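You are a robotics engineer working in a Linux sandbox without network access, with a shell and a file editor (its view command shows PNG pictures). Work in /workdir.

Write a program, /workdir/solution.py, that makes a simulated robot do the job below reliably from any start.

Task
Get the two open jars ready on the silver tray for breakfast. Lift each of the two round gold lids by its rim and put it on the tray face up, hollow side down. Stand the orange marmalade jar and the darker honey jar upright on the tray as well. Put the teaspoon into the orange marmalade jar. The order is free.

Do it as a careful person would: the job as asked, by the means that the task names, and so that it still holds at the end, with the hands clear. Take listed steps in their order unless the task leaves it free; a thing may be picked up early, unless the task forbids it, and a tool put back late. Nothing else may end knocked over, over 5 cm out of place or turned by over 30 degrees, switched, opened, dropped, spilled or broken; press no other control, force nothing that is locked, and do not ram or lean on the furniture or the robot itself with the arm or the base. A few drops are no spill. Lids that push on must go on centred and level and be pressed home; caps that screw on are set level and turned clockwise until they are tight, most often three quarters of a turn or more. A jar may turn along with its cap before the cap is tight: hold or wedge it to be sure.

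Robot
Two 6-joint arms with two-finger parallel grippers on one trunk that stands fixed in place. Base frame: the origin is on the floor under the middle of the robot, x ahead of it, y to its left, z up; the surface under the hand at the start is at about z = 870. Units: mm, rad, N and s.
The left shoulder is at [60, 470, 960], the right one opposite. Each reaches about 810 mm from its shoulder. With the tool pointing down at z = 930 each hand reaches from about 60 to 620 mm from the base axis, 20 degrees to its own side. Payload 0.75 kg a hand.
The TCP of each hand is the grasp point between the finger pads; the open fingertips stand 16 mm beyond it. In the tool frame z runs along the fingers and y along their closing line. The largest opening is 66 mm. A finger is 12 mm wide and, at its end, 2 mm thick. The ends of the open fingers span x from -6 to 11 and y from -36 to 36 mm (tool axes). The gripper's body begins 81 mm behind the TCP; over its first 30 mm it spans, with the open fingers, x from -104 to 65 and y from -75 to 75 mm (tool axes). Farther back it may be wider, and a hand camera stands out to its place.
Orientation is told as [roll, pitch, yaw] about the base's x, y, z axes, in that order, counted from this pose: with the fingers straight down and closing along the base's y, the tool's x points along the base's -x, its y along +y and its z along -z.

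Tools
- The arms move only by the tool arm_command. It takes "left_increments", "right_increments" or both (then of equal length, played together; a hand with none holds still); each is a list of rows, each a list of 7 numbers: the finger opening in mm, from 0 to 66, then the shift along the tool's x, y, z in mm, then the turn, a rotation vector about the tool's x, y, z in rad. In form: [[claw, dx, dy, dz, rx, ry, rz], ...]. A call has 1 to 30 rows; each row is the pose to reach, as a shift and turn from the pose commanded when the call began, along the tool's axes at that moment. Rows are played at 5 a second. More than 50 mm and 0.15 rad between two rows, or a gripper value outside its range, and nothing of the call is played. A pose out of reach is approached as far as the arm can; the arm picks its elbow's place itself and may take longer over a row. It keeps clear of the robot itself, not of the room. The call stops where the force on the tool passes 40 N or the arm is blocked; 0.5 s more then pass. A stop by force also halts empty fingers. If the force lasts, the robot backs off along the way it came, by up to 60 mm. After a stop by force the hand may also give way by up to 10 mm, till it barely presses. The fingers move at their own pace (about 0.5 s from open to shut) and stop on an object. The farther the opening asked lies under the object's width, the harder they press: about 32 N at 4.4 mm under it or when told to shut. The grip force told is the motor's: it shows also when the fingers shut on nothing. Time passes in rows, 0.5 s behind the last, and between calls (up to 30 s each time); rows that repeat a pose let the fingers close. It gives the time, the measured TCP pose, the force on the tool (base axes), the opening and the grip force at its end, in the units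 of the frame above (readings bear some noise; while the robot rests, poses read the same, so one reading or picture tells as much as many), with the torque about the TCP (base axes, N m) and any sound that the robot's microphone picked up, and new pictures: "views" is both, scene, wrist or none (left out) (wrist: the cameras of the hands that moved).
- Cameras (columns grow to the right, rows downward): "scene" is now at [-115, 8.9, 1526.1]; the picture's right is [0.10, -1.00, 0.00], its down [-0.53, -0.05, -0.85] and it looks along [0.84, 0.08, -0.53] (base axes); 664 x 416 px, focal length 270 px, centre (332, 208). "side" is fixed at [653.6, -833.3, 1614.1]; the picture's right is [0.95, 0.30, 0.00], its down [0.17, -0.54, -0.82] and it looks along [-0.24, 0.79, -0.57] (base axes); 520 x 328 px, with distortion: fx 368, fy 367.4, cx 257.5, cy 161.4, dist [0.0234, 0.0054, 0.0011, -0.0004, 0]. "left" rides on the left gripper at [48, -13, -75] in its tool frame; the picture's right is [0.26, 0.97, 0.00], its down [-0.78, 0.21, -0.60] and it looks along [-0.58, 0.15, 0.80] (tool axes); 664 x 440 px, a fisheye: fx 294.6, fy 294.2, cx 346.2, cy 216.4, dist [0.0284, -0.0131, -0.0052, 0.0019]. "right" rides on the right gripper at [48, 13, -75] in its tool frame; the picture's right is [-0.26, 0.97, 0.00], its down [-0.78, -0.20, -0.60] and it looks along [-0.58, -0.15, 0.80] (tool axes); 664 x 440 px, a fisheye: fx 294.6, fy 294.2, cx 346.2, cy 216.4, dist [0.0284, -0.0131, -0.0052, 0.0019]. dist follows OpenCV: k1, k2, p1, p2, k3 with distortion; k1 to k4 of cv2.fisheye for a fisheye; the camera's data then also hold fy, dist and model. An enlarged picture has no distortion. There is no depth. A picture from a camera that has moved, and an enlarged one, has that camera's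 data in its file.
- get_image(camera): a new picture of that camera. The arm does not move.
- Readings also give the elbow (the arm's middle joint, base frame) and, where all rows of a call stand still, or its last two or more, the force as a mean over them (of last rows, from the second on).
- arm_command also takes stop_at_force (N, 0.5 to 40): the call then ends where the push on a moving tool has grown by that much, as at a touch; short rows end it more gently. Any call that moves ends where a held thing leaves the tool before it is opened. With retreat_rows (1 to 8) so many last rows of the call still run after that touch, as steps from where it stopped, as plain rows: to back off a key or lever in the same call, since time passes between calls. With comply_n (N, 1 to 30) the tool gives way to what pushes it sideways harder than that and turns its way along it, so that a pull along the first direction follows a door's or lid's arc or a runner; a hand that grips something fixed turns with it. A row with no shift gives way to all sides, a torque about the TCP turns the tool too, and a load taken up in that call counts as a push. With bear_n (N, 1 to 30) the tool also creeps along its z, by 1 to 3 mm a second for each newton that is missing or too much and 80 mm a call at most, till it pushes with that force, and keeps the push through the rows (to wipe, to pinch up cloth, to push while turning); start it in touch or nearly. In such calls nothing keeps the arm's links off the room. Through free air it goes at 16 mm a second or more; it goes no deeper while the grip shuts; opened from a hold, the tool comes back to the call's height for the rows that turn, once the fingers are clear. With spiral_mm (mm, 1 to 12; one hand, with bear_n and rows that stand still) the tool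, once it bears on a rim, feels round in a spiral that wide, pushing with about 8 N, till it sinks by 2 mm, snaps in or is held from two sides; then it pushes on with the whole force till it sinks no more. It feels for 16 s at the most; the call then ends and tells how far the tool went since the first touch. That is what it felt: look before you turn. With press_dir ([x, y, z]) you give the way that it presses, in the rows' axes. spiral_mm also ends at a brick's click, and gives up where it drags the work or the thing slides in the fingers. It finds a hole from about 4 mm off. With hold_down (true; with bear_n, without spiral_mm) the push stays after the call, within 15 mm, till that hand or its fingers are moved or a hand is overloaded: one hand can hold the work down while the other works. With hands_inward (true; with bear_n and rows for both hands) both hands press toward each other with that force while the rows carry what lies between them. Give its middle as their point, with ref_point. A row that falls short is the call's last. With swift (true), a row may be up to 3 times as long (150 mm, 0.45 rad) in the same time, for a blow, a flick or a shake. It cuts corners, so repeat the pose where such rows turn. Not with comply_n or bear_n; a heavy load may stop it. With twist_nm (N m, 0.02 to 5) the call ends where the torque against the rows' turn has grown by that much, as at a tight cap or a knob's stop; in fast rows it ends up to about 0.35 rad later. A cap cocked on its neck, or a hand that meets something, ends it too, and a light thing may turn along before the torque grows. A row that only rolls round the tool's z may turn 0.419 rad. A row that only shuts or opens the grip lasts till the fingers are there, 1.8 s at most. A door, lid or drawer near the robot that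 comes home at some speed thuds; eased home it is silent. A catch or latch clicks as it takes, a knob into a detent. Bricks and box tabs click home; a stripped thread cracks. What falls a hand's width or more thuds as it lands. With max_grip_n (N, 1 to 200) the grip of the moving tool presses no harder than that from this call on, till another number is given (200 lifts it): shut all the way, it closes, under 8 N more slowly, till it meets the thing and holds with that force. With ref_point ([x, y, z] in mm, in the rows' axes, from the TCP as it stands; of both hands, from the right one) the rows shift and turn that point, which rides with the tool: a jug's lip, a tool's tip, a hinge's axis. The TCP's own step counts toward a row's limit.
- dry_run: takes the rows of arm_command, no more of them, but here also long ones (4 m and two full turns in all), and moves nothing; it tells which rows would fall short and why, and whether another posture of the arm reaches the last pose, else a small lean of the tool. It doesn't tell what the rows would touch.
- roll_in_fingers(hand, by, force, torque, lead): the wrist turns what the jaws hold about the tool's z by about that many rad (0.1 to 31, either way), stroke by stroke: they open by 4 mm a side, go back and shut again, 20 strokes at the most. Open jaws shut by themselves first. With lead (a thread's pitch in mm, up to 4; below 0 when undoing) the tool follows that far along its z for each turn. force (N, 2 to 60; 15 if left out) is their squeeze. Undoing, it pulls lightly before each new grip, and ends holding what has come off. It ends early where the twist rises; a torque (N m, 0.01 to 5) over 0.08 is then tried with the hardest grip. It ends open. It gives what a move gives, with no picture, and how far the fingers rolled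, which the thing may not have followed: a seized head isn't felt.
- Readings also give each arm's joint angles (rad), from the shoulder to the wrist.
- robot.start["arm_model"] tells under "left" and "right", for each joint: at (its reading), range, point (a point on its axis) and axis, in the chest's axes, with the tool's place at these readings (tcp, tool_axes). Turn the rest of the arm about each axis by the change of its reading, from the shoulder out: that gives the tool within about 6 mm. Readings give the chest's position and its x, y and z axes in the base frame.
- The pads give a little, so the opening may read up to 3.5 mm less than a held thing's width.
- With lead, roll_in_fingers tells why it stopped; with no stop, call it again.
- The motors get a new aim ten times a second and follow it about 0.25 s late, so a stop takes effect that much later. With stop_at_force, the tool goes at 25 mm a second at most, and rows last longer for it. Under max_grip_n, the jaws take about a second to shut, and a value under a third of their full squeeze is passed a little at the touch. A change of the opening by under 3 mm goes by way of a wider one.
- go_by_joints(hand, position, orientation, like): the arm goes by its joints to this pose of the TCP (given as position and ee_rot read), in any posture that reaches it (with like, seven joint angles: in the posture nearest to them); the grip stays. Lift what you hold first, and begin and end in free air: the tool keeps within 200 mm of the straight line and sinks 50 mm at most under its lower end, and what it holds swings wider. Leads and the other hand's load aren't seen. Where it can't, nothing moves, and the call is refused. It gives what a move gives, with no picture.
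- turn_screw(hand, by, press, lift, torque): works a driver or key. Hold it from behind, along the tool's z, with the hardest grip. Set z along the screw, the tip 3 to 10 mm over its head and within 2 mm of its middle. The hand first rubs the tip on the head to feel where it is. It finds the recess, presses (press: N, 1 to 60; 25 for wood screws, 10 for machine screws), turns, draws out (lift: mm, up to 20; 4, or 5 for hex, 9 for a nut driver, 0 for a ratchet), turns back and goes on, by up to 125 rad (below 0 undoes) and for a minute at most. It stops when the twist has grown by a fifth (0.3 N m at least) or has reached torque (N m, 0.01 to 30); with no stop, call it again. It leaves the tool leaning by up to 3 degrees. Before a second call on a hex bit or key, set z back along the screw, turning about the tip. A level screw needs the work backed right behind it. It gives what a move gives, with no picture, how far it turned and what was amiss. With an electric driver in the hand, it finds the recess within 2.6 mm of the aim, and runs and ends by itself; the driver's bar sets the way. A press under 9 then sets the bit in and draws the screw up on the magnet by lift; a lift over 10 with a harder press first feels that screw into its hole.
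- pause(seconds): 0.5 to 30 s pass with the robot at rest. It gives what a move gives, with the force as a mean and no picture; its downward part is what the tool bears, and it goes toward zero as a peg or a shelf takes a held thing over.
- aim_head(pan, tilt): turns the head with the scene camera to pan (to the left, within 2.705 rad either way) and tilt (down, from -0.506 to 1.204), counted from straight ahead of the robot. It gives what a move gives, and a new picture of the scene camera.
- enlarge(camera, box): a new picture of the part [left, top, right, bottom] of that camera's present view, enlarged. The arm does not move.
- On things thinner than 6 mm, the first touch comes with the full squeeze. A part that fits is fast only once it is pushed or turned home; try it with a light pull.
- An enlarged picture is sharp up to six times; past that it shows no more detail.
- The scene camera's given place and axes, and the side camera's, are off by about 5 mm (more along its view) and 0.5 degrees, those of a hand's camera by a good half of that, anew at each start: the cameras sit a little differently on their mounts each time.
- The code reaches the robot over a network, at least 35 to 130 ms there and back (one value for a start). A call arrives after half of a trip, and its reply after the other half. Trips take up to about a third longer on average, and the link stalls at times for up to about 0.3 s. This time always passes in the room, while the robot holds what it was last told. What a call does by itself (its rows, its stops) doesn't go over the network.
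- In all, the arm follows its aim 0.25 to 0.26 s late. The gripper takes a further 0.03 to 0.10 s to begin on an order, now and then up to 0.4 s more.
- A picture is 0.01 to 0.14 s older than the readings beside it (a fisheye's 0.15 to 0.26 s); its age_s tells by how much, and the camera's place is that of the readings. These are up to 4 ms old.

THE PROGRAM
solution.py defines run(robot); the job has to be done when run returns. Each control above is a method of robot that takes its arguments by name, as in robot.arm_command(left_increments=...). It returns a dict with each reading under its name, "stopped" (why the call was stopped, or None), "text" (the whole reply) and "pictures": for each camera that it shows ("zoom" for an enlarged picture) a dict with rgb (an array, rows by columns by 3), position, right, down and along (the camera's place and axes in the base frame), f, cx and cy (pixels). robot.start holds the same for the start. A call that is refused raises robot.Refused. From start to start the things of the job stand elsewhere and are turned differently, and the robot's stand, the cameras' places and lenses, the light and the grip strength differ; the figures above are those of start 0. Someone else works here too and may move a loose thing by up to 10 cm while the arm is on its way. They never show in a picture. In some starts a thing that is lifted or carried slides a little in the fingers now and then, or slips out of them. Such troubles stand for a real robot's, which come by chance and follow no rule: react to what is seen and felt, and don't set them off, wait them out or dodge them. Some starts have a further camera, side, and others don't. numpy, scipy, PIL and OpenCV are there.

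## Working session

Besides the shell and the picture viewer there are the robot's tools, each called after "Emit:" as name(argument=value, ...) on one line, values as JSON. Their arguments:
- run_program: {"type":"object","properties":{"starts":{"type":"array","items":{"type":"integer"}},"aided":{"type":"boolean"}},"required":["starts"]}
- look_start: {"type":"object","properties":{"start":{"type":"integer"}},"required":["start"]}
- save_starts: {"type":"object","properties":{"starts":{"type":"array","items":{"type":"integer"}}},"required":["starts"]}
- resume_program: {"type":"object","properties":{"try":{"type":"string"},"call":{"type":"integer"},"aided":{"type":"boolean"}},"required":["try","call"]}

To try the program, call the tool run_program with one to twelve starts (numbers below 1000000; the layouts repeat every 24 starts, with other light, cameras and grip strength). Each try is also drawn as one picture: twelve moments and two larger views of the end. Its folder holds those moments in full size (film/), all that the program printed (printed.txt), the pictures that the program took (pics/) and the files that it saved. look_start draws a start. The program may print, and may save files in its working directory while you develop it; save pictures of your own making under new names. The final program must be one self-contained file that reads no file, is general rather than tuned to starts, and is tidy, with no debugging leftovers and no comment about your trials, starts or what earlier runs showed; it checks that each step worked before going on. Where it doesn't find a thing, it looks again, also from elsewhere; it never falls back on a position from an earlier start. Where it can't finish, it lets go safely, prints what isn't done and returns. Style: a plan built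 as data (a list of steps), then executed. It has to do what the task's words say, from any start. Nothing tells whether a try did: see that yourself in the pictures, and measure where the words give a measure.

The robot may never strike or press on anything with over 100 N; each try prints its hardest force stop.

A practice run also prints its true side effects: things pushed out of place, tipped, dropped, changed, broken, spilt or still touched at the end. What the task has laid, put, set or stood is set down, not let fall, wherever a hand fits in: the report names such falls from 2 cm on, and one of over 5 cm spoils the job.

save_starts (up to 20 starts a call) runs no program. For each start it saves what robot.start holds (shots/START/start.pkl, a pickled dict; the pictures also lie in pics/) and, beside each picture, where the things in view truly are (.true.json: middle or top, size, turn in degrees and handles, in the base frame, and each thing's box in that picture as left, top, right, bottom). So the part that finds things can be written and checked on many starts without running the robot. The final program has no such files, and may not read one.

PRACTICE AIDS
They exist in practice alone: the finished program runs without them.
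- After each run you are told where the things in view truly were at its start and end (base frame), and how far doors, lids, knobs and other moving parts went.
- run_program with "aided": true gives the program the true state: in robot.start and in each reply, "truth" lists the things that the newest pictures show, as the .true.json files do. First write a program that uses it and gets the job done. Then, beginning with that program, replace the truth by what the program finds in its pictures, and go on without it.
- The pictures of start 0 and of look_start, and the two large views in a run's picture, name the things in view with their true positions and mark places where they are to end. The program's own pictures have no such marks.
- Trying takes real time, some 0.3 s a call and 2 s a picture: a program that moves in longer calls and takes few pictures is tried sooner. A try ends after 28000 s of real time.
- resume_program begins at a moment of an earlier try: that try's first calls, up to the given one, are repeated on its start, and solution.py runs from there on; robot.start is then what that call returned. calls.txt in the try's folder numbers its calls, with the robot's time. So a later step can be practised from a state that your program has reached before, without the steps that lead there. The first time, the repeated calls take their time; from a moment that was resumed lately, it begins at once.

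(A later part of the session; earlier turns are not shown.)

```bash
cd /workdir && cat src/d_shapes.py src/e_find.py
```

```text
# ---------------------------------------------------------------- the shapes of things

def along(line, spacing):
    """Evenly spaced points on a polyline."""
    lengths = np.r_[0, np.cumsum(np.linalg.norm(np.diff(line, axis=0), axis=1))]
    places = np.arange(spacing / 2, lengths[-1], spacing)
    return np.stack([np.interp(places, lengths, column) for column in line.T], axis=1)


class Round:
    """A solid of revolution, given by (radius, height) from its foot to its top."""

    def __init__(self, profile):
        self.profile = np.array([(0, profile[0][1]), *profile, (0, profile[-1][1])], float)
        self.radius, self.height = self.profile.max(axis=0)
        self.rings = np.vstack([along(self.profile[1:-1], 2.0), profile])
        core = grid((AHEAD, 0.6 * self.radius, 0.3 * self.radius), (LEFT, 0.6 * self.radius, 0.6 * self.radius))
        self.core = np.vstack([core + UP * part * self.height for part in (0.2, 0.45, 0.7)])

    def outline(self, pose, eye):
        seen_from = pose.local(eye)
        low, high = self.profile[:-1], self.profile[1:]
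        outward, upward = (high - low)[:, 1], (low - high)[:, 0]
        facing = outward * low[:, 0] + upward * (low[:, 1] - seen_from[2])
        grazing = np.arccos(np.clip(facing / np.maximum(outward * np.hypot(*seen_from[:2]), 1e-6), -1, 1))
        path = np.vstack([np.linspace((*corner, a), (*corner, b), 16)
                          for corner, a, b in zip(high, grazing, grazing[1:])])
        radius, height, angle = path.T
        half = np.stack([radius * np.cos(angle), radius * np.sin(angle), height], axis=1)
        line = along(np.vstack([half, half[::-1] * [1, -1, 1]]), 2.0) @ about_z(heading(seen_from)).T
        rays = line - seen_from
        crossing = (self.rings[:, 1] - seen_from[2]) / np.where(np.abs(rays[:, 2:]) < 1e-3, 1e-3, rays[:, 2:])
        off_axis = np.linalg.norm(seen_from[:2] + crossing[..., None] * rays[:, None, :2], axis=2)
        free = (off_axis > self.rings[:, 0] - 0.3).all(axis=1)
        tangents = np.roll(line, -1, axis=0) - np.roll(line, 1, axis=0)
        return curve_outline(pose.place(line[free]), tangents[free] @ pose.axes.T, eye)


def spoon_pattern():
    """Points on the teaspoon (weights above 0) and round it (below 0); x runs toward the bowl."""
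    way, half, height = np.array([(-70, 3, 2), (-66, 4.7, 2), (-35, 4, 2), (-15, 3.3, 5), (5, 2.7, 9), (18, 2.6, 11),
                                  (28, 9.5, 10), (43, 14.5, 9), (58, 12.3, 10), (70, 2, 11)]).T
    x = np.arange(-68.0, 69.0, 4.0)
    half, z = np.interp(x, way, half), np.interp(x, way, height)
    on = np.vstack([np.stack([x, part * half, z], axis=1) for part in (-0.7, 0, 0.7)])
    beside = np.vstack([np.stack([x, side * (half + 6), z], axis=1) for side in (-1, 1)])
    beyond = np.array([(side * end, y, 6.5 + 4.5 * side) for side in (-1, 1) for end in (74, 77, 80) for y in (-3, 3)])
    off = np.vstack([beside, beyond])
    return np.vstack([on, off]), np.r_[np.full(len(on), 1 / len(on)), np.full(len(off), -1 / len(off))]


def tray_pattern():
    """Points on the tray's rim (weights above 0) and to both sides of it (below 0)."""
    corners = np.array([(1, 1), (-1, 1), (-1, -1), (1, -1), (1, 1)])
    rims = [along(np.c_[corners * (TRAY_HALF - inset), np.full(5, 3)], 20.0) for inset in (0, 12, 38, -24)]
    weights = [np.full(len(rim), sign * 0.5 / len(rim)) for rim, sign in zip(rims, (1, 1, -1, -1))]
    return np.vstack(rims), np.concatenate(weights)


TRAY_HALF, TRAY_HEIGHT, TRAY_WALL, TRAY_FLOOR = np.array([195.0, 135.0]), 18.0, 17.0, 4.0
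TRAY_PATTERN, SPOON_PATTERN = tray_pattern(), spoon_pattern()
NECK, BOWL, TIP = np.array([(20.0, 0, 9), (43, 0, 9), (70, 0, 11)])
CUP_SHAPE = Round([(27, 0), (39, 138)])
LID_SHAPE = Round([(28.9, 0), (28.9, 12), (28.3, 13.4), (27, 14)])
MARMALADE_SHAPE = Round([(31, 0), (34.5, 2), (36, 6), (36, 69), (34.5, 75), (28, 85), (29, 87), (27.4, 89.5),
                         (27.4, 95), (28, 97), (28, 100), (27, 103)])
HONEY_SHAPE = Round([(30, 0), (33.5, 2), (35, 6), (35, 62), (33.5, 68), (27, 78), (28.2, 80), (26.2, 82.5),
                     (26.2, 88), (26.8, 90), (26.8, 93), (26, 96)])
MARMALADE_FILLING = Round([(31, 3), (34.5, 7), (34.5, 70), (30, 79)])
HONEY_FILLING = Round([(30, 3), (33.5, 7), (33.5, 62), (30, 70)])


def finger_outline(opening):
    """The edges of the two fingertips as the hand's camera sees them."""
    edge = np.array([(11.3, 7.6, 0), (8.3, 0, 16), (-2.0, 0, 16), (-10.5, 2.1, -10)]) + (0, opening / 2, 0)
    parts = np.linspace(0.15, 0.85, 10)[:, None]
    points = np.vstack([a + parts * (b - a) for a, b in zip(edge, edge[1:])])
    tangents = np.repeat(np.diff(edge, axis=0), len(parts), axis=0)
    points, tangents = np.vstack([points, points * [1, -1, 1]]), np.vstack([tangents, tangents * [-1, 1, -1]])
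    return lambda pose, eye: curve_outline(pose.place(points), tangents @ pose.axes.T, eye)


# ---------------------------------------------------------------- telling things from the counter

def balanced(view, centre):
    """The picture with its colours divided by that of the counter around centre."""
    ring = grid(((1, 0, 0), 160, 10), ((0, 1, 0), 160, 10)) + (centre[0], centre[1], TABLE)
    colours = sample(view.rgb, view.pixels(ring)[None])[0]
    light = colours.mean(axis=1)
    plain = (light > 0.6 * np.percentile(light, 95)) & (np.ptp(colours, axis=1) < 0.4 * light)
    return view.rgb / (np.median(colours[plain], axis=0) if plain.any() else np.full(3, 140, np.float32))


def warmth(colours):
    """Near 0 for the counter and for steel, over 0.3 for gold, orange and red."""
    return (colours[..., 0] - colours[..., 2]) / (colours[..., 0] + colours[..., 2] + 0.12)


def edginess(colours):
    """Relative change of colour from pixel to pixel."""
    smooth = blurred(colours, 0.6)
    slope_x, slope_y = slopes(smooth)
    return np.sqrt((slope_x ** 2 + slope_y ** 2).mean(axis=2)) / (0.5 + 0.5 * smooth.mean(axis=2))


def yellowness(colours):
    """Of a warm colour: 0 for red, 1 for yellow."""
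    return (colours[..., 1] - colours[..., 2]) / np.maximum(colours[..., 0] - colours[..., 2], 0.02)


def tinged(colours):
    """Even under glare, a warm colour keeps a tinge."""
    return ramp(warmth(colours), 0.04, 0.1)


def gold(colours):
    return ramp(warmth(colours), 0.08, 0.32) * ramp(yellowness(colours), 0.45, 0.58)


def orange(colours):
    tint = ramp(-np.abs(yellowness(colours) - 0.35), -0.2, -0.13)
    return ramp(warmth(colours), 0.2, 0.35) * tint * ramp(colours[..., 0], 0.42, 0.58)


def amber(colours):
    return ramp(warmth(colours), 0.12, 0.25) * ramp(yellowness(colours), 0.3, 0.2) * ramp(colours[..., 0], 0.8, 0.6)


def scarlet(colours):
    return ramp(warmth(colours), 0.35, 0.55) * ramp(yellowness(colours), 0.22, 0.14)


def steel_mask(colours):
    """Cutlery mirrors the room in sharp, colourless streaks."""
    streaks = np.maximum(ramp(edginess(colours), 0.03, 0.16), ramp(colours.mean(axis=2), 1.2, 1.5))
    return closed(streaks, 2) * ramp(-warmth(colours), -0.3, -0.15)


def changed(before, after, slack):
    """What the later view shows that the earlier one does not, give or take slack pixels."""
    old, new = blurred(before.rgb, 1.0), blurred(after.rgb, 1.0)
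    old *= np.median((new + 1) / (old + 1), axis=(0, 1))
    excess = np.maximum(cv2.erode(old, disc(slack)) - new, new - cv2.dilate(old, disc(slack))).max(axis=2)
    return closed(ramp(excess / (old.mean(axis=2) + 30), 0.04, 0.15), slack + 1)


def finger_mask(view):
    grey = view.rgb.mean(axis=2)
    return ramp(-grey / np.percentile(grey[60:200, 220:460], 75), -0.95, -0.2)


def past_fingers(view):
    """The part of the picture that the fingers leave free."""
    fingers = ramp(finger_mask(view), 0.6, 0.8) * ramp(-warmth(view.rgb / 255), -0.25, -0.15)
    return 1 - cv2.dilate(fingers, disc(2))


# ---------------------------------------------------------------- finding things

@dataclass(frozen=True, eq=False)
class Kind:
    """A kind of round thing: how it looks and how it is taken."""
    shape: Round
    colour: callable
    cover: float                # the least part of it that shows this colour
    filling: Round = None       # what a glass jar holds
    hold: tuple = (0.0, 0.0)    # the height at which it is gripped, and how far that lies beyond the TCP
    pitches: tuple = ()         # leans of the tool, in degrees, the best first
    approach: tuple = ()        # stations on the way in, as (back, up) from the grasp
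    lift: float = 0.0           # how high it is carried

    @property
    def glass(self):
        return self.filling is not None


LID_WAYS = (9.5, 11.0), (25, 35, 12, 45), ((120, 180), (34, 72), (14, 32), (7, 17)), 36.0
JAR_WAYS = (45, 55, 65, 35, 75), ((150, 120), (100, 60), (55, 30), (33, 18)), 40.0
LID = Kind(LID_SHAPE, gold, 0.65, None, *LID_WAYS)
MARMALADE = Kind(MARMALADE_SHAPE, orange, 0.35, MARMALADE_FILLING, (99.0, 6.0), *JAR_WAYS)
HONEY = Kind(HONEY_SHAPE, amber, 0.26, HONEY_FILLING, (92.0, 6.0), *JAR_WAYS)
CUP = Kind(CUP_SHAPE, scarlet, 0.7)

TRAY, MARMALADE_JAR, LIDS = "tray", "marmalade jar", ("first lid", "second lid")
SPOON, DIPPED_SPOON = "teaspoon", "teaspoon in the jar"
KINDS = {"cup": CUP, MARMALADE_JAR: MARMALADE, "honey jar": HONEY, **dict.fromkeys(LIDS, LID)}
TO_MOVE = tuple(name for name, kind in KINDS.items() if kind.pitches)
WORK_MIDDLE, WORK_HALF = np.array([600.0, 0.0, TABLE]), np.array([360.0, 780.0])


def silhouette(view, points, margin):
    """The part of the picture that these points span, widened by margin mm."""
    hull = cv2.convexHull(np.clip(view.pixels(points), -5000, 5000).round().astype(np.int32))
    region = cv2.fillConvexPoly(np.zeros(view.rgb.shape[:2], np.float32), hull, 1)
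    return cv2.dilate(region, disc(margin * view.scale(points.mean(axis=0))))


def outline_mask(view, colours, kind, at):
    """What has the colour of that kind; glass shows by its sharp edges."""
    if kind.glass:
        return closed(np.maximum(kind.colour(colours), ramp(edginess(colours), 0.02, 0.07)), np.clip(4 * view.scale(at), 2, 4))
    return closed(kind.colour(colours), np.clip(2 * view.scale(at), 1, 3))


def find_round(view, colours, kind):
    """Where a thing of that kind stands, or None. What is hidden counts for less than its colour would."""
    core = kind.shape.core
    tint = blurred(kind.colour(colours) * view.usable + 0.7 * kind.cover * (1 - view.usable), 0.8)
    places = grid((AHEAD, WORK_HALF[0], 8), (LEFT, WORK_HALF[1], 8))
    rough, cover = match(view, tint, (core, np.full(len(core), 1 / len(core))), [upright(WORK_MIDDLE)], places)
    DEBUG.append(round(float(cover),2))
    if cover < kind.cover:
        return None
    mask = closed(ramp(warmth(colours), 0.1, 0.25), 2) if kind.glass else outline_mask(view, colours, kind, rough.at)
    outline, toward = (kind.filling or kind.shape).outline, level(heading(rough.at - view.pose.at))
    shifts = grid((toward, 12 + 0.45 * kind.shape.height, 3), (np.cross(UP, toward), 24, 3))
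    pose = seek(view, mask, outline, rough, shifts, 1.5)[0]
    found = fit(view, mask, outline, pose, pose, pose.at, [8, 8, 0, 0, 0, 0], 4)
    DEBUG.append('/%.2f/%.1f'%(found.support,found.visible))
    return found.pose if kind is CUP or (found.visible > 0.5 and found.support > (0.35 if kind.glass else 0.5)) else None


def sweep(view, mask, pattern, cell, yaws):
    """Poses on the counter at which a flat pattern agrees with the mask, to within a cell, the best first."""
    points, weights = pattern
    x, y = (np.arange(-half, half + 1, cell) for half in WORK_HALF + 100)
    places = WORK_MIDDLE + np.stack([*np.meshgrid(x, y, indexing="ij"), np.zeros((len(x), len(y)))], axis=2)
    layout = sample(mask, view.pixels(places + points[:, 2].mean() * UP))
    half = int(np.linalg.norm(points, axis=1).max() / cell) + 2
    best, best_yaw = np.full(layout.shape, -1.0), np.zeros(layout.shape)
    for yaw in yaws:
        kernel = np.zeros((2 * half + 1,) * 2, np.float32)
        np.add.at(kernel, tuple((half + (points @ about_z(yaw).T)[:, :2] / cell).round().astype(int).T), weights)
        scores = cv2.filter2D(layout, -1, kernel, borderType=cv2.BORDER_CONSTANT)
        best_yaw[scores > best] = yaw
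        best = np.maximum(best, scores)
    while True:
        peak = np.unravel_index(best.argmax(), best.shape)
        yield upright(places[peak], best_yaw[peak])
        best[apart(places, places[peak]) < 80] = -1


def spun(pose, half, step):
    """The pose turned about its own upright by all angles on a grid."""
    return [pose.times(upright((0, 0, 0), angle)) for angle in np.arange(-half, half + step / 2, step)]


def find_tray(view, colours):
    edges = blurred(ramp(edginess(colours), 0.02, 0.08) * view.usable, max(3 * view.scale(WORK_MIDDLE), 0.7))
    rough = next(sweep(view, edges, TRAY_PATTERN, 6, np.radians(np.arange(0, 180, 3))))
    pose, score = match(view, edges, TRAY_PATTERN, spun(rough, 0.04, 0.008), grid((AHEAD, 8, 2), (LEFT, 8, 2)))
    DEBUG.append(round(float(score),2))
    return pose if score > (0.38 if view.model == "fisheye" else 0.3) else None


def is_spoon(view, colours, steel, pose):
    """Unlike an edge, the teaspoon has a wide bowl and an end, and the same light surface all round it."""
    def values(image, points):
        return sample(image, view.pixels(pose.place(points))[None])[0]

    bowl = values(steel, BOWL + grid((AHEAD, 10, 5), (LEFT, 10, 5))).mean()
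    goes_on = min(values(steel, (end, 0, 5) + grid((LEFT, 12, 2))).max() for end in (-88, 88))
    around = values(colours, SPOON_PATTERN[0][SPOON_PATTERN[1] < 0] * (1.08, 1.25, 1)).mean(axis=1)
    plain = (np.abs(around / max(np.median(around), 0.6) - 1) < 0.2).mean()
    DEBUG.append('%.2f/%.2f/%.2f'%(bowl,goes_on,plain))
    return bowl > 0.8 and goes_on < 0.72 and plain > 0.68


def spoons(view, mask, count):
    """That many poses, with their scores, at which the teaspoon might lie."""
    for rough in itertools.islice(sweep(view, mask, SPOON_PATTERN, 2.5, np.radians(np.arange(0, 360, 5))), count):
        poses = spun(rough, 0.09, 0.03) + spun(rough.times(upright((0, 0, 0), np.pi)), 0.09, 0.03)
        yield match(view, mask, SPOON_PATTERN, poses, grid((AHEAD, 10, 2), (LEFT, 10, 2)))


def find_free_spoon(view, colours, tray):
    """The teaspoon, if it lies by itself where the counter is seen steeply enough."""
    steel = blurred(steel_mask(colours), 0.7)
    circle = view.pose.at + (view.pose.at[2] - TABLE) * (1.7 * level(np.arange(0, 6.3, 0.1)) - UP)
    steep = silhouette(view, np.clip(circle, WORK_MIDDLE - [*(WORK_HALF + 40), 0], WORK_MIDDLE + [*WORK_HALF, 0]), 0)
    if tray:
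        corners = np.array([(1, 1, 0), (-1, 1, 0), (-1, -1, 0), (1, -1, 0)])
        outer, inner = (tray.place(corners * [*(TRAY_HALF - inset), 0] + 8 * UP) for inset in (-10, 26))
        steep *= 1 - silhouette(view, outer, 0) + silhouette(view, inner, 0)
    return next((pose for pose, score in spoons(view, steel * view.usable * steep, 8)
                 if score > 0.52 and is_spoon(view, colours, steel, pose)), None)


def find_fallen_spoon(view, colours, earlier):
    """The teaspoon wherever it lies, if it was not there in the earlier view."""
    pose, score = next(spoons(view, blurred(steel_mask(colours) * changed(earlier, view, 1), 0.7), 1))
    DEBUG.append('F%.2f'%score)
    return pose if score > 0.38 else None


def handle_shows(view, earlier, jar):
    """Whether a thin stick stands out of the jar that was not there in the earlier view."""
    news, toward = changed(earlier, view, 1), level(heading(jar.at - view.pose.at))
    across, heights = np.cross(UP, toward), np.arange(-8.0, 9.0, 2.0)[:, None]
    middles = jar.at + 132 * UP + grid((across, 36, 1.5), (toward, 30, 5))
    sticks = np.vstack([middles[:, None] + heights * (UP + lean * across) for lean in np.arange(-0.5, 0.6, 0.1)])
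    left, middle, right = (sample(news, view.pixels(sticks + side * across)) for side in (10, 0, -10))
    score = (middle - np.maximum(left, right)).mean(axis=1).max()
    DEBUG.append('H%.2f'%score)
    return score > 0.35


def search(view, before_dips):
    """The poses of the things that this view shows; before_dips are the head's views from before each dip."""
    colours, view, scene = balanced(view, WORK_MIDDLE), copy.copy(view), {}
    for name, kind in KINDS.items():
        scene[name] = find_round(view, colours, kind)
        if scene[name]:
            view.usable = view.usable * (1 - silhouette(view, kind.shape.outline(scene[name], view.pose.at)[0], 8))
    scene[TRAY] = find_tray(view, colours)
    scene[SPOON] = find_free_spoon(view, colours, scene[TRAY])
    earlier = [other for other in before_dips if other.pose.gap(view.pose)[1] < 0.005]
    if earlier and not scene[SPOON]:
        if scene[MARMALADE_JAR] and handle_shows(view, earlier[-1], scene[MARMALADE_JAR]):
            scene[DIPPED_SPOON] = scene[MARMALADE_JAR]
        else:
            scene[SPOON] = find_fallen_spoon(view, colours, earlier[0])
    return {name: pose for name, pose in scene.items() if pose}


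def alike(scene, other):
    """Whether the two scenes have the same things of the job in the same places."""
    names = (set(scene) | set(other)) & {TRAY, SPOON, *TO_MOVE}
    return all(name in scene and name in other and apart(scene[name].at, other[name].at) < 20 for name in names)


def named_like(seen, scene):
    """What was seen, with the two lids named as in the scene."""
    other = dict(zip(LIDS, LIDS[::-1]))
    swapped = {other.get(name, name): pose for name, pose in seen.items()}
    return max((seen, swapped), key=lambda one: sum(max(150 - apart(one[name].at, scene[name].at), 0)
                                                    for name in LIDS if name in one and name in scene))


def completed(scene, seen):
    """The scene plus what only another view has shown, set right by the nearest thing that both have."""
    seen = named_like(seen, scene)
    shared = [name for name in seen if name in scene and apart(seen[name].at, scene[name].at) < 80]
    added = {}
    for name in set(seen) - set(scene):
        mark = min(shared, key=lambda other: apart(seen[other].at, seen[name].at), default=None)
        added[name] = seen[name].shifted(scene[mark].at - seen[mark].at) if mark else seen[name]
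    return scene | added
```

```bash
cd /workdir && cat src/f_plan.py src/g_hand.py
```

```text
# ---------------------------------------------------------------- the plan

@dataclass(frozen=True, eq=False)
class Step:
    """One hand takes one thing and sets it down at spot; the teaspoon goes into the marmalade."""
    name: str
    hand: str
    pitch: float
    skew: float = 0.0           # of the tool from the arm's plane
    draw: float = 0.0           # how far a distant jar is drawn in before it is lifted
    spot: np.ndarray = None
    side: float = 0.0           # the way that the wrist twists for the teaspoon
    pinch: float = -51.0        # where the teaspoon is held, from its middle toward the bowl

    def doubt(self, failed):
        """A cost for having failed in a like way before; endless if the thing has failed too often."""
        tried = [step for step in failed if step.name == self.name]
        similar = [step for step in tried if (step.hand, step.draw) == (self.hand, self.draw)]
        same = [step for step in similar if (step.pitch, step.skew, step.pinch) == (self.pitch, self.skew, self.pinch)]
        return 0.8 * len(similar) ** 2 + 1.5 * len(same) if len(tried) < MOST_FAILURES else np.inf


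MOST_FAILURES, MOST_TWIST = 6, 2.97
LOOKING_PITCH, DIP_PITCH = np.radians([45, 76])
FINGERTIPS = np.array([3.0, 0.0, 16.0])
JAR_FLOOR, OVER_JAR = 6.0, 140.0
SPOON_PITCHES, SPOON_PINCHES = {0: 0, 8: 2, -8: 3, 16: 8}, {-51: 0, -38: 2, -25: 4, -12: 7, 0: 12}    # each with its cost
HEAD = np.array([-120.0, 0.0, 1505.0])


def hand_points(opening):
    """Points on the outside of a hand, in the tool frame."""
    fingers = [(3 + front * (6 + 0.3 * back), side * (opening / 2 + 3 + 0.35 * back), 16 - back)
               for back in (0, 20, 45, 70) for front in (-1, 1) for side in (-1, 1)]
    rail = itertools.product((-30, 30), (-75, -38, 0, 38, 75), (-81, -111))
    brackets = itertools.product((-104, -67, 65), (-35, 0, 35), (-81, -111))
    wrist = [45 * level(angle) - back * UP for angle in np.arange(6) * np.pi / 3 for back in (150, 200)]
    return np.array([*fingers, *rail, *brackets, *wrist], float)


OPEN_HAND, NARROW_HAND = hand_points(OPEN), hand_points(NARROW)


def grasp_pose(step, foot, back=0.0, up=0.0):
    """The tool pose that holds a round thing, or a station on the way to it."""
    height, depth = KINDS[step.name].hold
    centre, axis = foot.place(height * UP), foot.axes[:, 2]
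    yaw = bearing(step.hand, centre) + step.skew
    pitch = min(step.pitch, LOOKING_PITCH) if back > 40 else step.pitch
    axes = tool_axes(yaw, pitch - np.arctan2(axis @ level(yaw), axis[2]))
    axes = axes @ about_z(np.arctan((axis @ axes[:, 1]) / (axis @ axes[:, 0])))
    return Pose(centre - depth * axes[:, 2] - back * level(yaw) + up * UP, axes)


def lifted(step, pose, height):
    """Lids go straight up, jars by the elbow alone."""
    return raised(step.hand, pose, height) if KINDS[step.name].glass else pose.shifted(height * UP)


def drawn_in(step, pose):
    return pose.shifted(-step.draw * level(bearing(step.hand, pose.at)))


def handle_pose(step, spoon, up=0.0):
    """The tool pose that has the spoon's handle between the fingertips and its bowl in the camera's view."""
    point = spoon.place(step.pinch * AHEAD)
    plane = bearing(step.hand, point)
    twist = step.side + wrap(plane - heading(spoon.axes[:, 0]) - step.side)
    axes = tool_axes(plane - np.clip(twist, -MOST_TWIST, MOST_TWIST), step.pitch)
    pose = Pose(point + up * UP - axes @ FINGERTIPS, axes)
    return within_reach(step.hand, pose) if up > 40 else pose


def spoon_in_hand(step, droop=0.0):
    """The spoon in the tool frame, when its bowl has sunk by droop since it was pinched."""
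    axes = FINGERS_DOWN @ about_y(step.pitch + droop)
    return Pose(FINGERTIPS - step.pinch * axes[:, 0], axes)


def dip_pose(step, in_hand, point):
    """The tool pose, fingers nearly level and camera on top, that brings in_hand (tool frame) to point."""
    at = point
    for _ in range(4):
        axes = tool_axes(bearing(step.hand, at), DIP_PITCH, step.side * MOST_TWIST)
        at = point - axes @ in_hand
    return Pose(at, axes)


def tray_margin(tray, points):
    """How far the points lie inside the tray's flat floor."""
    return (TRAY_HALF - TRAY_WALL - np.abs(tray.local(points)[..., :2])).min(axis=-1)


def on_tray(scene, name):
    return tray_margin(scene[TRAY], scene[name].at) > KINDS[name].shape.radius - 5


def room(points, scene, *without, upward=1.0):
    """How far each set of points (the last axis but one) stays from the things; height counts upward times."""
    least = np.full(points.shape[:-2], 100.0)
    for name in set(scene) - set(without):
        if name == TRAY:
            aside, top = np.abs(tray_margin(scene[TRAY], points) + TRAY_WALL / 2) - TRAY_WALL / 2, TRAY_HEIGHT
        elif name == SPOON:
            x, y, _ = np.moveaxis(scene[SPOON].local(points), -1, 0)
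            aside, top = np.hypot(np.maximum(np.abs(x) - 55, 0), y) - 15, 14.0
        elif name == DIPPED_SPOON:
            aside, top = apart(points, scene[name].at) - 32, 145.0
        else:
            aside, top = apart(points, scene[name].at) - KINDS[name].shape.radius, KINDS[name].shape.height
        least = np.minimum(least, np.maximum(aside, upward * (points[..., 2] - TABLE - top)).min(axis=-1))
    return least


def shortfall(value, ample, least):
    """A cost that is 0 where value is ample, rises to 9 where it is the least allowed, and is endless below."""
    return np.where(value < least, np.inf, 9 * (np.maximum(ample - value, 0) / (ample - least)) ** 2)


def cheapest(ways):
    return min(ways, key=lambda way: way[0])


def strain(hand, wrists, loaded=False):
    """The cost of reaching so far with the wrist (the last axis but one runs over its places)."""
    spare = 597 - np.linalg.norm(wrists - SHOULDER[hand], axis=-1).max(axis=-1)
    return shortfall(spare, 60, 22 * loaded)


def carried(hand, points, foot, spots):
    """Points that ride with a thing, once it has been taken from foot to each of the spots."""
    turns = turn((bearing(hand, spots) - bearing(hand, foot))[:, None] * UP)
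    return spots[:, None] + (points - foot) @ turns.transpose(0, 2, 1)


def body_points(step, foot):
    """Points on the hand and the thing: on the way in, and as the thing is carried."""
    kind = KINDS[step.name]
    ring = foot.place(kind.shape.radius * level(np.arange(12) * np.pi / 6))
    poses = [grasp_pose(step, foot, *station) for station in ((0, 0), *kind.approach[1:3])]
    held = np.vstack([poses[0].place(OPEN_HAND), ring, [foot.at]])
    return np.vstack([held, *(pose.place(OPEN_HAND) for pose in poses[1:])]), held + lifted(step, poses[0], kind.lift).at - poses[0].at


def wrist_points(step, foot):
    grasp = grasp_pose(step, foot)
    return np.array([pose.place(WRIST) for pose in (grasp, lifted(step, grasp, KINDS[step.name].lift))])


def taking_cost(step, scene):
    foot = scene[step.name]
    hand = np.vstack([grasp_pose(step, foot, *at).place(OPEN_HAND) for at in ((0, 0), *KINDS[step.name].approach[1:])])
    cost = shortfall(room(hand, scene, step.name), 22, 0)
    cost += strain(step.hand, wrist_points(step, drawn_in(step, foot)), KINDS[step.name].glass)
    if step.draw:
        swept = np.vstack([body_points(step, foot.toward(drawn_in(step, foot), part))[0] for part in (0.4, 0.7, 1)])
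        cost += 5 + step.draw / 25 + strain(step.hand, wrist_points(step, foot)[:1])
        cost += shortfall(room(swept, scene, step.name), 25, 8)
    return float(cost + 5 * abs(step.skew))


def placing_costs(step, scene, spots):
    """The cost of carrying the step's thing from where it is to each of the spots."""
    foot, hand = drawn_in(step, scene[step.name]), step.hand
    glass = KINDS[step.name].glass
    costs = strain(hand, carried(hand, wrist_points(step, foot), foot.at, spots), glass) + 0.003 * apart(spots, foot.at)
    if glass and overtaxed(hand, grasp_pose(step, foot)):
        costs[apart(spots, SHOULDER[hand]) < apart(foot.at, SHOULDER[hand])] = np.inf
    fine = np.isfinite(costs)
    if fine.any():
        standing, flying = body_points(step, foot)
        gap = room(carried(hand, standing, foot.at, spots[fine]), scene, step.name, TRAY)
        gap = np.minimum(gap, room(carried(hand, standing, foot.at, spots[fine]), {TRAY: scene[TRAY]}) + 10)
        for part in np.linspace(0.1, 1, 11):
            midway = carried(hand, flying - TRAY_FLOOR * UP, foot.at, between(hand, foot.at, spots[fine], part))
            gap = np.minimum(gap, room(midway, scene, step.name, TRAY, upward=2.0) + 4 * (part < 0.3))
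        costs[fine] += shortfall(gap, 36, 10)
    return costs


def spoon_ways(hand, scene):
    """The steps by which that hand could take the spoon, with their costs."""
    spoon, ways = scene[SPOON], []
    for (pitch, pitch_cost), (pinch, pinch_cost) in itertools.product(SPOON_PITCHES.items(), SPOON_PINCHES.items()):
        side = np.copysign(1, wrap(bearing(hand, spoon.place(pinch * AHEAD)) - heading(spoon.axes[:, 0])))
        step = Step(SPOON, hand, np.radians(pitch), side=side, pinch=pinch)
        pose = handle_pose(step, spoon)
        cost = strain(hand, pose.place([WRIST])) + shortfall(room(pose.place(NARROW_HAND), scene, SPOON), 20, -2)
        ways.append((pitch_cost + pinch_cost + float(cost), step))
    return ways


def dipping_points(hand, part, spots):
    """Where these points of the hand get to as it puts the spoon into a jar at each of the spots."""
    foot = SHOULDER[hand] * [1, 1, 0] + [650, 0, TABLE]
    steps = [Step(SPOON, hand, 0.0, side=side) for side in (-1, 1)]
    poses = [dip_pose(step, spoon_in_hand(step).place(TIP), foot + height * UP) for step in steps for height in (JAR_FLOOR, OVER_JAR)]
    return carried(hand, np.vstack([pose.place(part) for pose in poses]), foot, spots)


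def dipping_costs(hand, scene, spots):
    gap = room(dipping_points(hand, OPEN_HAND, spots), scene, SPOON, MARMALADE_JAR)
    return strain(hand, dipping_points(hand, WRIST, spots)) + shortfall(gap, 25, 3)


def best_dip(scene, failed=()):
    dips = {hand: dipping_costs(hand, scene, scene[MARMALADE_JAR].at[None])[0] for hand in HANDS}
    return cheapest((cost + step.doubt(failed) + dips[hand], step) for hand in HANDS for cost, step in spoon_ways(hand, scene))


def settled(scene):
    """The scene without what is still to be moved onto the tray."""
    return {name: pose for name, pose in scene.items() if name not in TO_MOVE or on_tray(scene, name)}


def spoon_costs(hand, name, scene, spots):
    """What it would cost that hand to fetch the spoon and to dip it, with the named thing at each of the spots."""
    rest = {other: pose for other, pose in settled(scene).items() if other != name}
    fetching, step = cheapest(spoon_ways(hand, {other: pose for other, pose in rest.items() if other not in TO_MOVE}))
    points, dipping = handle_pose(step, scene[SPOON]).place(NARROW_HAND), np.zeros(len(spots))
    if name == MARMALADE_JAR:
        dipping += dipping_costs(hand, rest, spots)
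    elif MARMALADE_JAR in rest:
        dipping += dipping_costs(hand, {}, rest[MARMALADE_JAR].at[None])
        points = np.vstack([points, dipping_points(hand, OPEN_HAND, rest[MARMALADE_JAR].at[None])[0]])
    gap = room(points - (spots - WORK_MIDDLE)[:, None], {name: upright(WORK_MIDDLE)})
    return fetching + shortfall(gap, 25, 3), dipping


def tray_spots(name, scene):
    """Spots on the tray and their costs: off the rim, in the head's sight, and handy for dealing with the spoon."""
    kind, tray = KINDS[name], scene[TRAY]
    spots = tray.place(grid((AHEAD, TRAY_HALF[0], 14), (LEFT, TRAY_HALF[1], 14)))
    costs = shortfall(tray_margin(tray, spots) - kind.shape.radius, 30, 10)
    spots, costs = spots[np.isfinite(costs)], costs[np.isfinite(costs)]
    costs += 0.004 * (130 + (spots - tray.at) @ AHEAD * (-1 if kind.glass else 1))
    behind = level(heading(tray.at - HEAD))
    for other in set(TO_MOVE) & set(settled(scene)) - {name}:
        offsets = scene[other].at - spots
        depth = np.clip(offsets @ behind, -115 * KINDS[other].glass, 115 * kind.glass)
        costs += 4 * ramp(np.linalg.norm(offsets - depth[:, None] * behind, axis=1), 85, 45)
    if SPOON in scene:
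        fetching, dipping = np.stack([spoon_costs(hand, name, scene, spots) for hand in HANDS], axis=1)
        extra = np.minimum((fetching + dipping).min(axis=0), 40) + 0.1 * np.minimum(dipping.max(axis=0), 10)
        costs += extra if kind is MARMALADE else extra - extra.min()
    return spots, costs


def counter_spots(name, scene, next_hand):
    """Spots beside the tray where one hand can leave a thing for the other, and their costs."""
    spots = np.array([565.0, 0.0, TABLE]) + grid((AHEAD, 200, 40), (LEFT, 320, 40))
    spots = spots[tray_margin(scene[TRAY], spots) < -TRAY_WALL - KINDS[name].shape.radius - 15]
    return spots, 11 + (np.maximum(apart(spots, SHOULDER[next_hand]) - 580, 0) / 50) ** 2


def ways_to_move(name, scene, failed, hand, spots, spot_costs):
    """The cheapest steps, with their costs, that take the thing to one of the spots, no two of them close."""
    kind, ways = KINDS[name], []
    for draw, skew, (rank, pitch) in itertools.product((0, 30, 60, 90) if kind.glass else (0,), (0.0, 0.5, -0.5),
                                                       enumerate(kind.pitches)):
        step = Step(name, hand, np.radians(pitch), skew, draw)
        if not draw or overtaxed(hand, grasp_pose(step, scene[name])) or any(other.name == name for other in failed):
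            cost = 0.4 * rank + step.doubt(failed) + taking_cost(step, scene)
            if cost + spot_costs.min() < min((way[0] for way in ways), default=np.inf) + 1:
                costs = cost + spot_costs + placing_costs(step, scene, spots)
                ways += [(costs[k], step, spots[k]) for k in np.flatnonzero(np.isfinite(costs))]
    chosen = []
    for cost, step, spot in sorted(ways, key=lambda way: way[0]):
        if len(chosen) < 4 and all(apart(spot, other.spot) > 55 for _, other in chosen):
            chosen.append((cost, replace(step, spot=spot)))
    return chosen


def ways_to_do(name, scene, failed):
    hands = [hand for hand in HANDS if apart(scene[name].at, SHOULDER[hand]) < 800]
    spots = tray_spots(name, scene)
    ways = [way for hand in hands for way in ways_to_move(name, scene, failed, hand, *spots)]
    if min((cost for cost, _ in ways), default=np.inf) > 15:
        for hand, other in (HANDS, HANDS[::-1]):
            if hand in hands and apart(scene[name].at, SHOULDER[other]) > 680:
                ways += ways_to_move(name, scene, failed, hand, *counter_spots(name, scene, other))[:2]
    return ways


def make_plan(scene, to_do, failed):
    """A list of steps that does as many of these things as can be done, the spoon last.

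    A beam search over the order and the spots: a part of a plan is judged by its own cost
    and by what the rest would cost at best.
    """
    dips = SPOON in to_do and MARMALADE_JAR in scene
    things = frozenset(to_do) - {SPOON}
    if dips and best_dip(settled(scene) | {MARMALADE_JAR: scene[MARMALADE_JAR]})[0] > 15:
        things |= set(TO_MOVE) & set(scene)
    least = {name: min([cost for cost, _ in ways_to_do(name, scene, failed)] + [15.0]) for name in things}
    beam, endings = [(0.0, [], scene, things)], []
    while beam:
        grown = []
        for total, steps, now, left in beam:
            cost, dip = best_dip(now, failed) if dips and on_tray(now, MARMALADE_JAR) else (np.inf, None)
            undone = sum(not on_tray(now, name) for name in left)
            endings.append((total + 200 * undone + min(cost, 190), steps + [dip] * bool(np.isfinite(cost))))
            for name in sorted(left):
                if sum(step.name == name for step in steps) < 2:
                    for cost, step in ways_to_do(name, now, failed):
                        then = now | {name: upright(step.spot)}
                        rest = left - {name} if on_tray(then, name) else left
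                        outlook = total + cost + sum(2.0 if other == name else least[other] for other in rest)
                        grown.append((outlook, (total + cost, steps + [step], then, rest)))
        beam = []
        for _, entry in sorted(grown, key=lambda pair: pair[0]):
            rivals = [now for _, _, now, left in beam if left == entry[3]]
            if len(beam) < 10 and len(rivals) < 4 and not any(alike(entry[2], now) for now in rivals):
                beam.append(entry)
    return cheapest(endings)[1]


# ---------------------------------------------------------------- a hand with its camera

class Hand(Arm):
    """An arm and its camera. What the camera shows is told in the frame of the arm's own readings."""

    def __init__(self, robot, hand):
        super().__init__(robot, hand)
        self.mount, self.mount_support = None, 0.0
        self.look(robot.start)

    def look(self, reply=None):
        view = View((reply or self.robot.get_image(camera=self.hand))["pictures"][self.hand])
        view.pose = self.pose.holding(view.pose)
        if self.opening == OPEN and self.mount_support < 0.99:
            self.find_mount(view)
        view.pose = self.pose.times(self.mount or view.pose)
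        return view

    def find_mount(self, view):
        """Works out where the camera truly sits from where it sees the fingertips."""
        mask, outline, tool = finger_mask(view), finger_outline(OPEN), upright((0, 0, 0))
        start = seek(view, mask, outline, tool, grid((AHEAD, 10, 1), (LEFT, 10, 1), (UP, 9, 3)), 2)[0]
        found = fit(view, mask, outline, start, tool, view.pose.at, [3, 3, 3, 0.005, 0.005, 0.005], 5)
        if found.support > max(self.mount_support, 0.9):
            self.mount, self.mount_support = found.pose.holding(view.pose), found.support

    def look_around(self):
        """Views of the counter from three places high over its front edge."""
        views = []
        for outward in (0.0, -0.4, -0.8):
            self.swing(resting(self.hand, outward))
            views.append(self.look())
        self.park()
        return views

    def sight(self, name, expected, span):
        """The pose of a round thing that is expected within span of that pose."""
        kind, view = KINDS[name], self.look()
        colours = balanced(view, expected.at)
        mask = outline_mask(view, colours, kind, expected.at)
        view.usable = view.usable * silhouette(view, expected.place(380 * level(np.arange(0, 6.3, 0.05))), 0)
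        toward = level(heading(expected.at - view.pose.at))
        shifts = grid((toward, span, 3), (np.cross(UP, toward), span + 9, 3), (UP, min(span, 21), 3))
        start = seek(view, mask, kind.shape.outline, expected, shifts, 3)[0]
        spread = np.repeat([10, 0.06], 3) * min(span / 18, 1)
        found = fit(view, mask, kind.shape.outline, start, expected, self.pose.at, spread, 8, 1.0 * kind.glass)
        core = view.pixels(found.pose.place(kind.shape.core))[None]
        cover = sample(np.maximum(kind.colour(colours), 0.3 * tinged(colours)), core).sum() / max(sample(view.usable, core).sum(), 1)
        LOG('sight', name, view, found, cover, self, expected)
        if found.support < (0.4 if span < 18 else 0.55 if cover > 0.6 * kind.cover else 0.8):
            raise Trouble(f"the {self.hand} hand does not see the {name} where it was")
        return found.pose

    def sight_spoon(self, expected, span, rise):
        """The pose of the spoon on the counter, expected within span and rise of that pose."""
        view = self.look()
        mask = steel_mask(balanced(view, expected.at))
        shifts = grid((AHEAD, span, 3), (LEFT, span, 3), (UP, rise, 6))
        pose = match(view, blurred(mask, 2.5), SPOON_PATTERN, spun(expected, 0.12, 0.06), shifts)[0]
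        shifts = grid((AHEAD, 4, 1), (LEFT, 4, 1), (UP, min(rise, 4), 2))
        pose, score = match(view, blurred(mask, 1.2), SPOON_PATTERN, spun(pose, 0.045, 0.015), shifts)
        LOG('spoon', view, pose, score, self, expected)
        if score < 0.3:
            raise Trouble(f"the {self.hand} hand does not see the teaspoon where it was")
        return pose

    def sight_held_spoon(self, step, empty):
        """The spoon in the tool frame; empty is the view from the same pose without it.

        A narrow grip tells that the handle has turned on its edge; then it cannot droop, and the fingers hide it.
        """
        if self.width < 4:
            return spoon_in_hand(step, -0.04)
        view = self.look()
        mask = blurred((2 * changed(empty, view, 3) - 1) * past_fingers(empty), 1.0)
        found = []
        for droop in np.radians(np.arange(-6, 22, 1.5)):
            held = spoon_in_hand(step, droop)
            poses = [self.pose.times(held.turned(angle * UP, FINGERTIPS)) for angle in np.arange(-0.06, 0.07, 0.03)]
            shifts = grid((poses[2].axes[:, 0], 15, 3), (self.pose.axes[:, 1], 2, 1))
            pose, score = match(view, mask, SPOON_PATTERN, poses, shifts)
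            found.append((score - 0.4 * abs(droop - 0.03), self.pose.holding(pose)))
        score, held = max(found, key=lambda pair: pair[0])
        LOG('pair', empty, view, self, held, score)
        if score < 0.35:
            raise Trouble(f"the {self.hand} hand does not see how it holds the teaspoon")
        return held

    def check_marmalade_below(self, empty, jar):
        """The marmalade has to show between the fingers; empty is a view that tells where they hide it."""
        view = self.look()
        surface = jar.place(22 * level(np.arange(0, 6.3, 0.4)) + 72 * UP)
        region = silhouette(view, surface, 0) * past_fingers(empty) * view.usable
        share = ((tinged(balanced(view, jar.at)) * region).sum() + 100) / (region.sum() + 100)
        LOG('below', view, surface, share, region.sum())
        if share < 0.25:
            raise Trouble("the marmalade jar is not under the teaspoon")

    def holds(self, name):
        least, most = (0.8, 14) if name == SPOON else (46, 63.5)
        return self.opening == 0 and least < self.width < most

    def check_hold(self, name):
        if not self.holds(name):
            raise Trouble(f"the {name} is not in the {self.hand} hand")
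```

```bash
cd /workdir && cat src/h_do.py
```

```text
# ---------------------------------------------------------------- the steps

def take(hand, step, foot):
    """Closes in on a round thing by sight and grips it; returns its pose."""
    kind = KINDS[step.name]
    for station, span, within in zip(kind.approach[1:], (36, 9, 6), (14, 5, 3)):
        for _ in range(3):
            hand.go(grasp_pose(step, foot, *station))
            foot = hand.sight(step.name, foot, span)
            if hand.pose.gap(grasp_pose(step, foot, *station))[0] < within:
                break
    hand.go(grasp_pose(step, foot), 6.0)
    LOG('at', 'grasp', hand, grasp_pose(step, foot))
    hand.relax()
    hand.grip(0.0)
    LOG('at', 'gripped', hand, grasp_pose(step, foot))
    hand.check_hold(step.name)
    return foot


def carry(hand, step, foot, spot):
    """Lifts the gripped thing from foot and brings it over the spot."""
    kind = KINDS[step.name]
    grasp = Pose(hand.pose.at, grasp_pose(step, foot).axes)
    if step.draw:
        hand.load = 0.4
        hand.go(drawn_in(step, grasp), 3.0)
        LOG('at', 'drawn', hand, drawn_in(step, grasp))
    hand.load = float(kind.glass)
    for height, stride in ((9, 2.5), (kind.lift, 8.0)):
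        hand.rise(grasp.shifted(height * UP), stride)
        hand.check_hold(step.name)
    LOG('at', 'lifted', hand, lifted(step, grasp, kind.lift))
    LOG('look', hand, 'lifted')
    swing = (bearing(hand.hand, spot) - bearing(hand.hand, foot.at)) * UP
    over = lifted(step, grasp.turned(swing, foot.at).shifted(spot - foot.at + TRAY_FLOOR * UP), kind.lift - TRAY_FLOOR)
    shoulder = SHOULDER[hand.hand]
    outward = apart(over.at, shoulder) - apart(hand.pose.at, shoulder)
    if kind.glass and overtaxed(hand.hand, drawn_in(step, grasp)) and -20 < outward < 8:
        over = hand.pose.turned(swing, shoulder)
    hand.go(over, 15.0)
    LOG('at', 'carried', hand, over)
    LOG('look', hand, 'carried')
    hand.check_hold(step.name)


def set_down(hand, height):
    """Lowers the hand till what it holds stands; that is due when the TCP is at that height."""
    down = hand.pose.shifted((height - hand.pose.at[2]) * UP)
    hand.rise(down.shifted(12 * UP), 8.0)
    hand.touch_down(down.shifted(12 * UP), 40)
    LOG('at', 'down', hand, down)
    LOG('look', hand, 'down')


def back_off(hand, opening, stations):
    """Opens the hand that far and takes it out through the stations, given as (back, up); it ends wide open."""
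    hand.load = 0.0
    if hand.opening < opening:
        hand.grip(opening)
    start, ahead = hand.pose, level(heading(hand.pose.axes[:, 2]))
    for (back, up), stride in zip(stations, (8.0, 25.0, 25.0)):
        hand.go(within_reach(hand.hand, start.shifted(up * UP - back * ahead)), stride)
        hand.opening = OPEN


def move(hand, step, scene):
    """Takes a jar or a lid to the step's spot, or puts it back if the arm is stopped on the way."""
    approach = KINDS[step.name].approach
    hand.swing(within_reach(hand.hand, grasp_pose(step, scene[step.name], *approach[0])))
    try:
        foot = take(hand, step, scene[step.name])
        grasp = hand.pose
        try:
            carry(hand, step, foot, step.spot + foot.at - scene[step.name].at)
        except Stopped:
            if hand.holds(step.name):
                hand.go(lifted(step, grasp, KINDS[step.name].lift), 8.0)
            raise
        finally:
            if hand.holds(step.name):
                set_down(hand, grasp.at[2] + TRAY_FLOOR)
    finally:
        back_off(hand, OPEN, (approach[3], approach[1], approach[0]))


def take_spoon(hand, step, spoon):
    """Pinches the spoon's handle with the fingertips on the counter; returns the tool pose at which it did."""
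    for up, span in ((90, 36), (30, 9)):
        hand.go(handle_pose(step, spoon, up))
        spoon = hand.sight_spoon(spoon, span, 12 if up > 50 else 6)
    hand.opening = NARROW
    hand.go(handle_pose(step, spoon, 14), 10.0)
    hand.touch_down(handle_pose(step, spoon, 14), 40)
    grasp = Pose(hand.pose.at, handle_pose(step, spoon).axes)
    hand.grip(0.0)
    LOG('at', 'spoon gripped', hand, handle_pose(step, spoon))
    hand.go(grasp.shifted(30 * UP), 8.0)
    LOG('look', hand, 'spoon lifted')
    hand.check_hold(SPOON)
    return grasp


def lower_spoon(hand, step, empty, jar):
    """Takes the spoon down the middle of the jar till its tip nears the floor or the fingers near the rim.

    The last look comes while the spoon is still clean: it would drip if it were taken out again.
    """
    held, mouth = hand.sight_held_spoon(step, empty), MARMALADE_SHAPE.height
    for point, height, within in ((TIP, mouth + 8, 12), (BOWL, mouth, 15), (NECK, JAR_FLOOR + (TIP - NECK)[0], 25)):
        goal = dip_pose(step, held.place(point), jar.place(height * UP))
        goal = goal.shifted(max(mouth + 17 - jar.local(goal.place(FINGERTIPS))[2], 0) * UP)
        for _ in range(2):
            with contextlib.suppress(Stopped):
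                hand.go(goal, 10.0)
            LOG('at', 'dip', hand, goal)
            LOG('look', hand, 'dip')
            hand.check_hold(SPOON)
            if hand.pose.gap(goal)[0] < within:
                break
        else:
            raise Trouble("the teaspoon does not go into the jar")
        if height > mouth:
            hand.check_marmalade_below(empty, jar)


def dip(hand, step, scene):
    """Puts the teaspoon into the marmalade. The hand first looks at the jar from where it will hold the spoon."""
    jar = scene[MARMALADE_JAR]
    for span in (36, 9):
        lookout = dip_pose(step, spoon_in_hand(step).place(TIP), jar.place(OVER_JAR * UP))
        hand.swing(lookout)
        jar = hand.sight(MARMALADE_JAR, jar, span)
    hand.grip(7.5)
    empty = hand.look()
    hand.opening = OPEN
    hand.swing(handle_pose(step, scene[SPOON], 190))
    try:
        grasp = take_spoon(hand, step, scene[SPOON])
        aloft = within_reach(hand.hand, grasp.shifted(190 * UP - step.pinch * scene[SPOON].axes[:, 0]))
        hand.go(aloft)
        hand.check_hold(SPOON)
        hand.swing(lookout)
        try:
            lower_spoon(hand, step, empty, jar)
        except Trouble:
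            if hand.holds(SPOON):
                hand.go(lookout, 10.0)
                hand.swing(aloft)
                hand.go(grasp.shifted(8 * UP), 15.0)
                hand.touch_down(grasp.shifted(8 * UP), 24)
            raise
    finally:
        back_off(hand, NARROW, ((0, 55), (0, 160)))
        LOG('look', hand, 'spoon left')


# ---------------------------------------------------------------- the job

JOB = (*TO_MOVE, SPOON)
MOST_STEPS = 18


def head_view(robot, pan):
    """The middle band of the head's picture at twice the size, its two halves matched in exposure."""
    rows, columns = robot.aim_head(pan=pan, tilt=0.76)["pictures"]["scene"]["rgb"].shape[:2]
    boxes = [[left, rows // 4, left + columns // 2, rows // 4 + rows // 2] for left in (0, columns // 2)]
    halves = [robot.enlarge(camera="scene", box=box)["pictures"]["zoom"] for box in boxes]
    left, right = (half["rgb"] + 1.0 for half in halves)
    return View({**halves[0], "rgb": np.hstack([left, right * np.median(left[:, -2:] / right[:, :2], axis=(0, 1))])})


def views_of_counter(robot, hands):
    for pan in (0.0, 0.35, -0.35):
        yield head_view(robot, pan)
    for hand in hands.values():
        yield from hand.look_around()


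def survey(robot, hands, before_dips):
    """Where things are now, and the first view of it; looks from more and more places till all are found."""
    scene, first = {}, None
    for view in views_of_counter(robot, hands):
        scene, first = completed(scene, search(view, before_dips)), first or view
        if all(name in scene or is_done(scene, name) for name in (TRAY, *JOB)):
            break
        LOG('NOTE missing', [name for name in (TRAY, *JOB) if name not in scene])
    return scene, first


def is_done(scene, name):
    if name == SPOON:
        return DIPPED_SPOON in scene
    return name in TO_MOVE and name in scene and TRAY in scene and on_tray(scene, name)


def run(robot):
    hands = {side: Hand(robot, side) for side in HANDS}
    scene, plan, failed, before_dips = {}, [], [], []
    for steps_left in range(MOST_STEPS, -1, -1):
        step = None
        try:
            for hand in hands.values():
                hand.park()
            seen, view = survey(robot, hands, before_dips)
            expected, scene = scene, named_like(seen, scene)
            LOG('scene', scene)
            to_do = [name for name in JOB if name in scene and not is_done(scene, name)]
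            if not (to_do and TRAY in scene and steps_left):
                break
            if not plan or not alike(scene, expected):
                plan = make_plan(scene, to_do, failed)
            if not plan:
                break
            step = plan.pop(0)
            LOG('step', step)
            if not hands[step.hand].mount:
                hands[step.hand].look_around()
            if step.name == SPOON:
                before_dips.append(view)
                dip(hands[step.hand], step, scene)
            else:
                move(hands[step.hand], step, scene)
                scene[step.name] = upright(step.spot)
        except (Trouble, robot.Refused) as trouble:
            LOG('TROUBLE', trouble)
            plan, failed = [], failed + [step] * bool(step)
    missing = [name + ("" if name in scene else " (not found)") for name in JOB if not is_done(scene, name)]
    print("Not done: " + ", ".join(missing) if missing else "Lids and jars are on the tray, the teaspoon is in the marmalade.")
```

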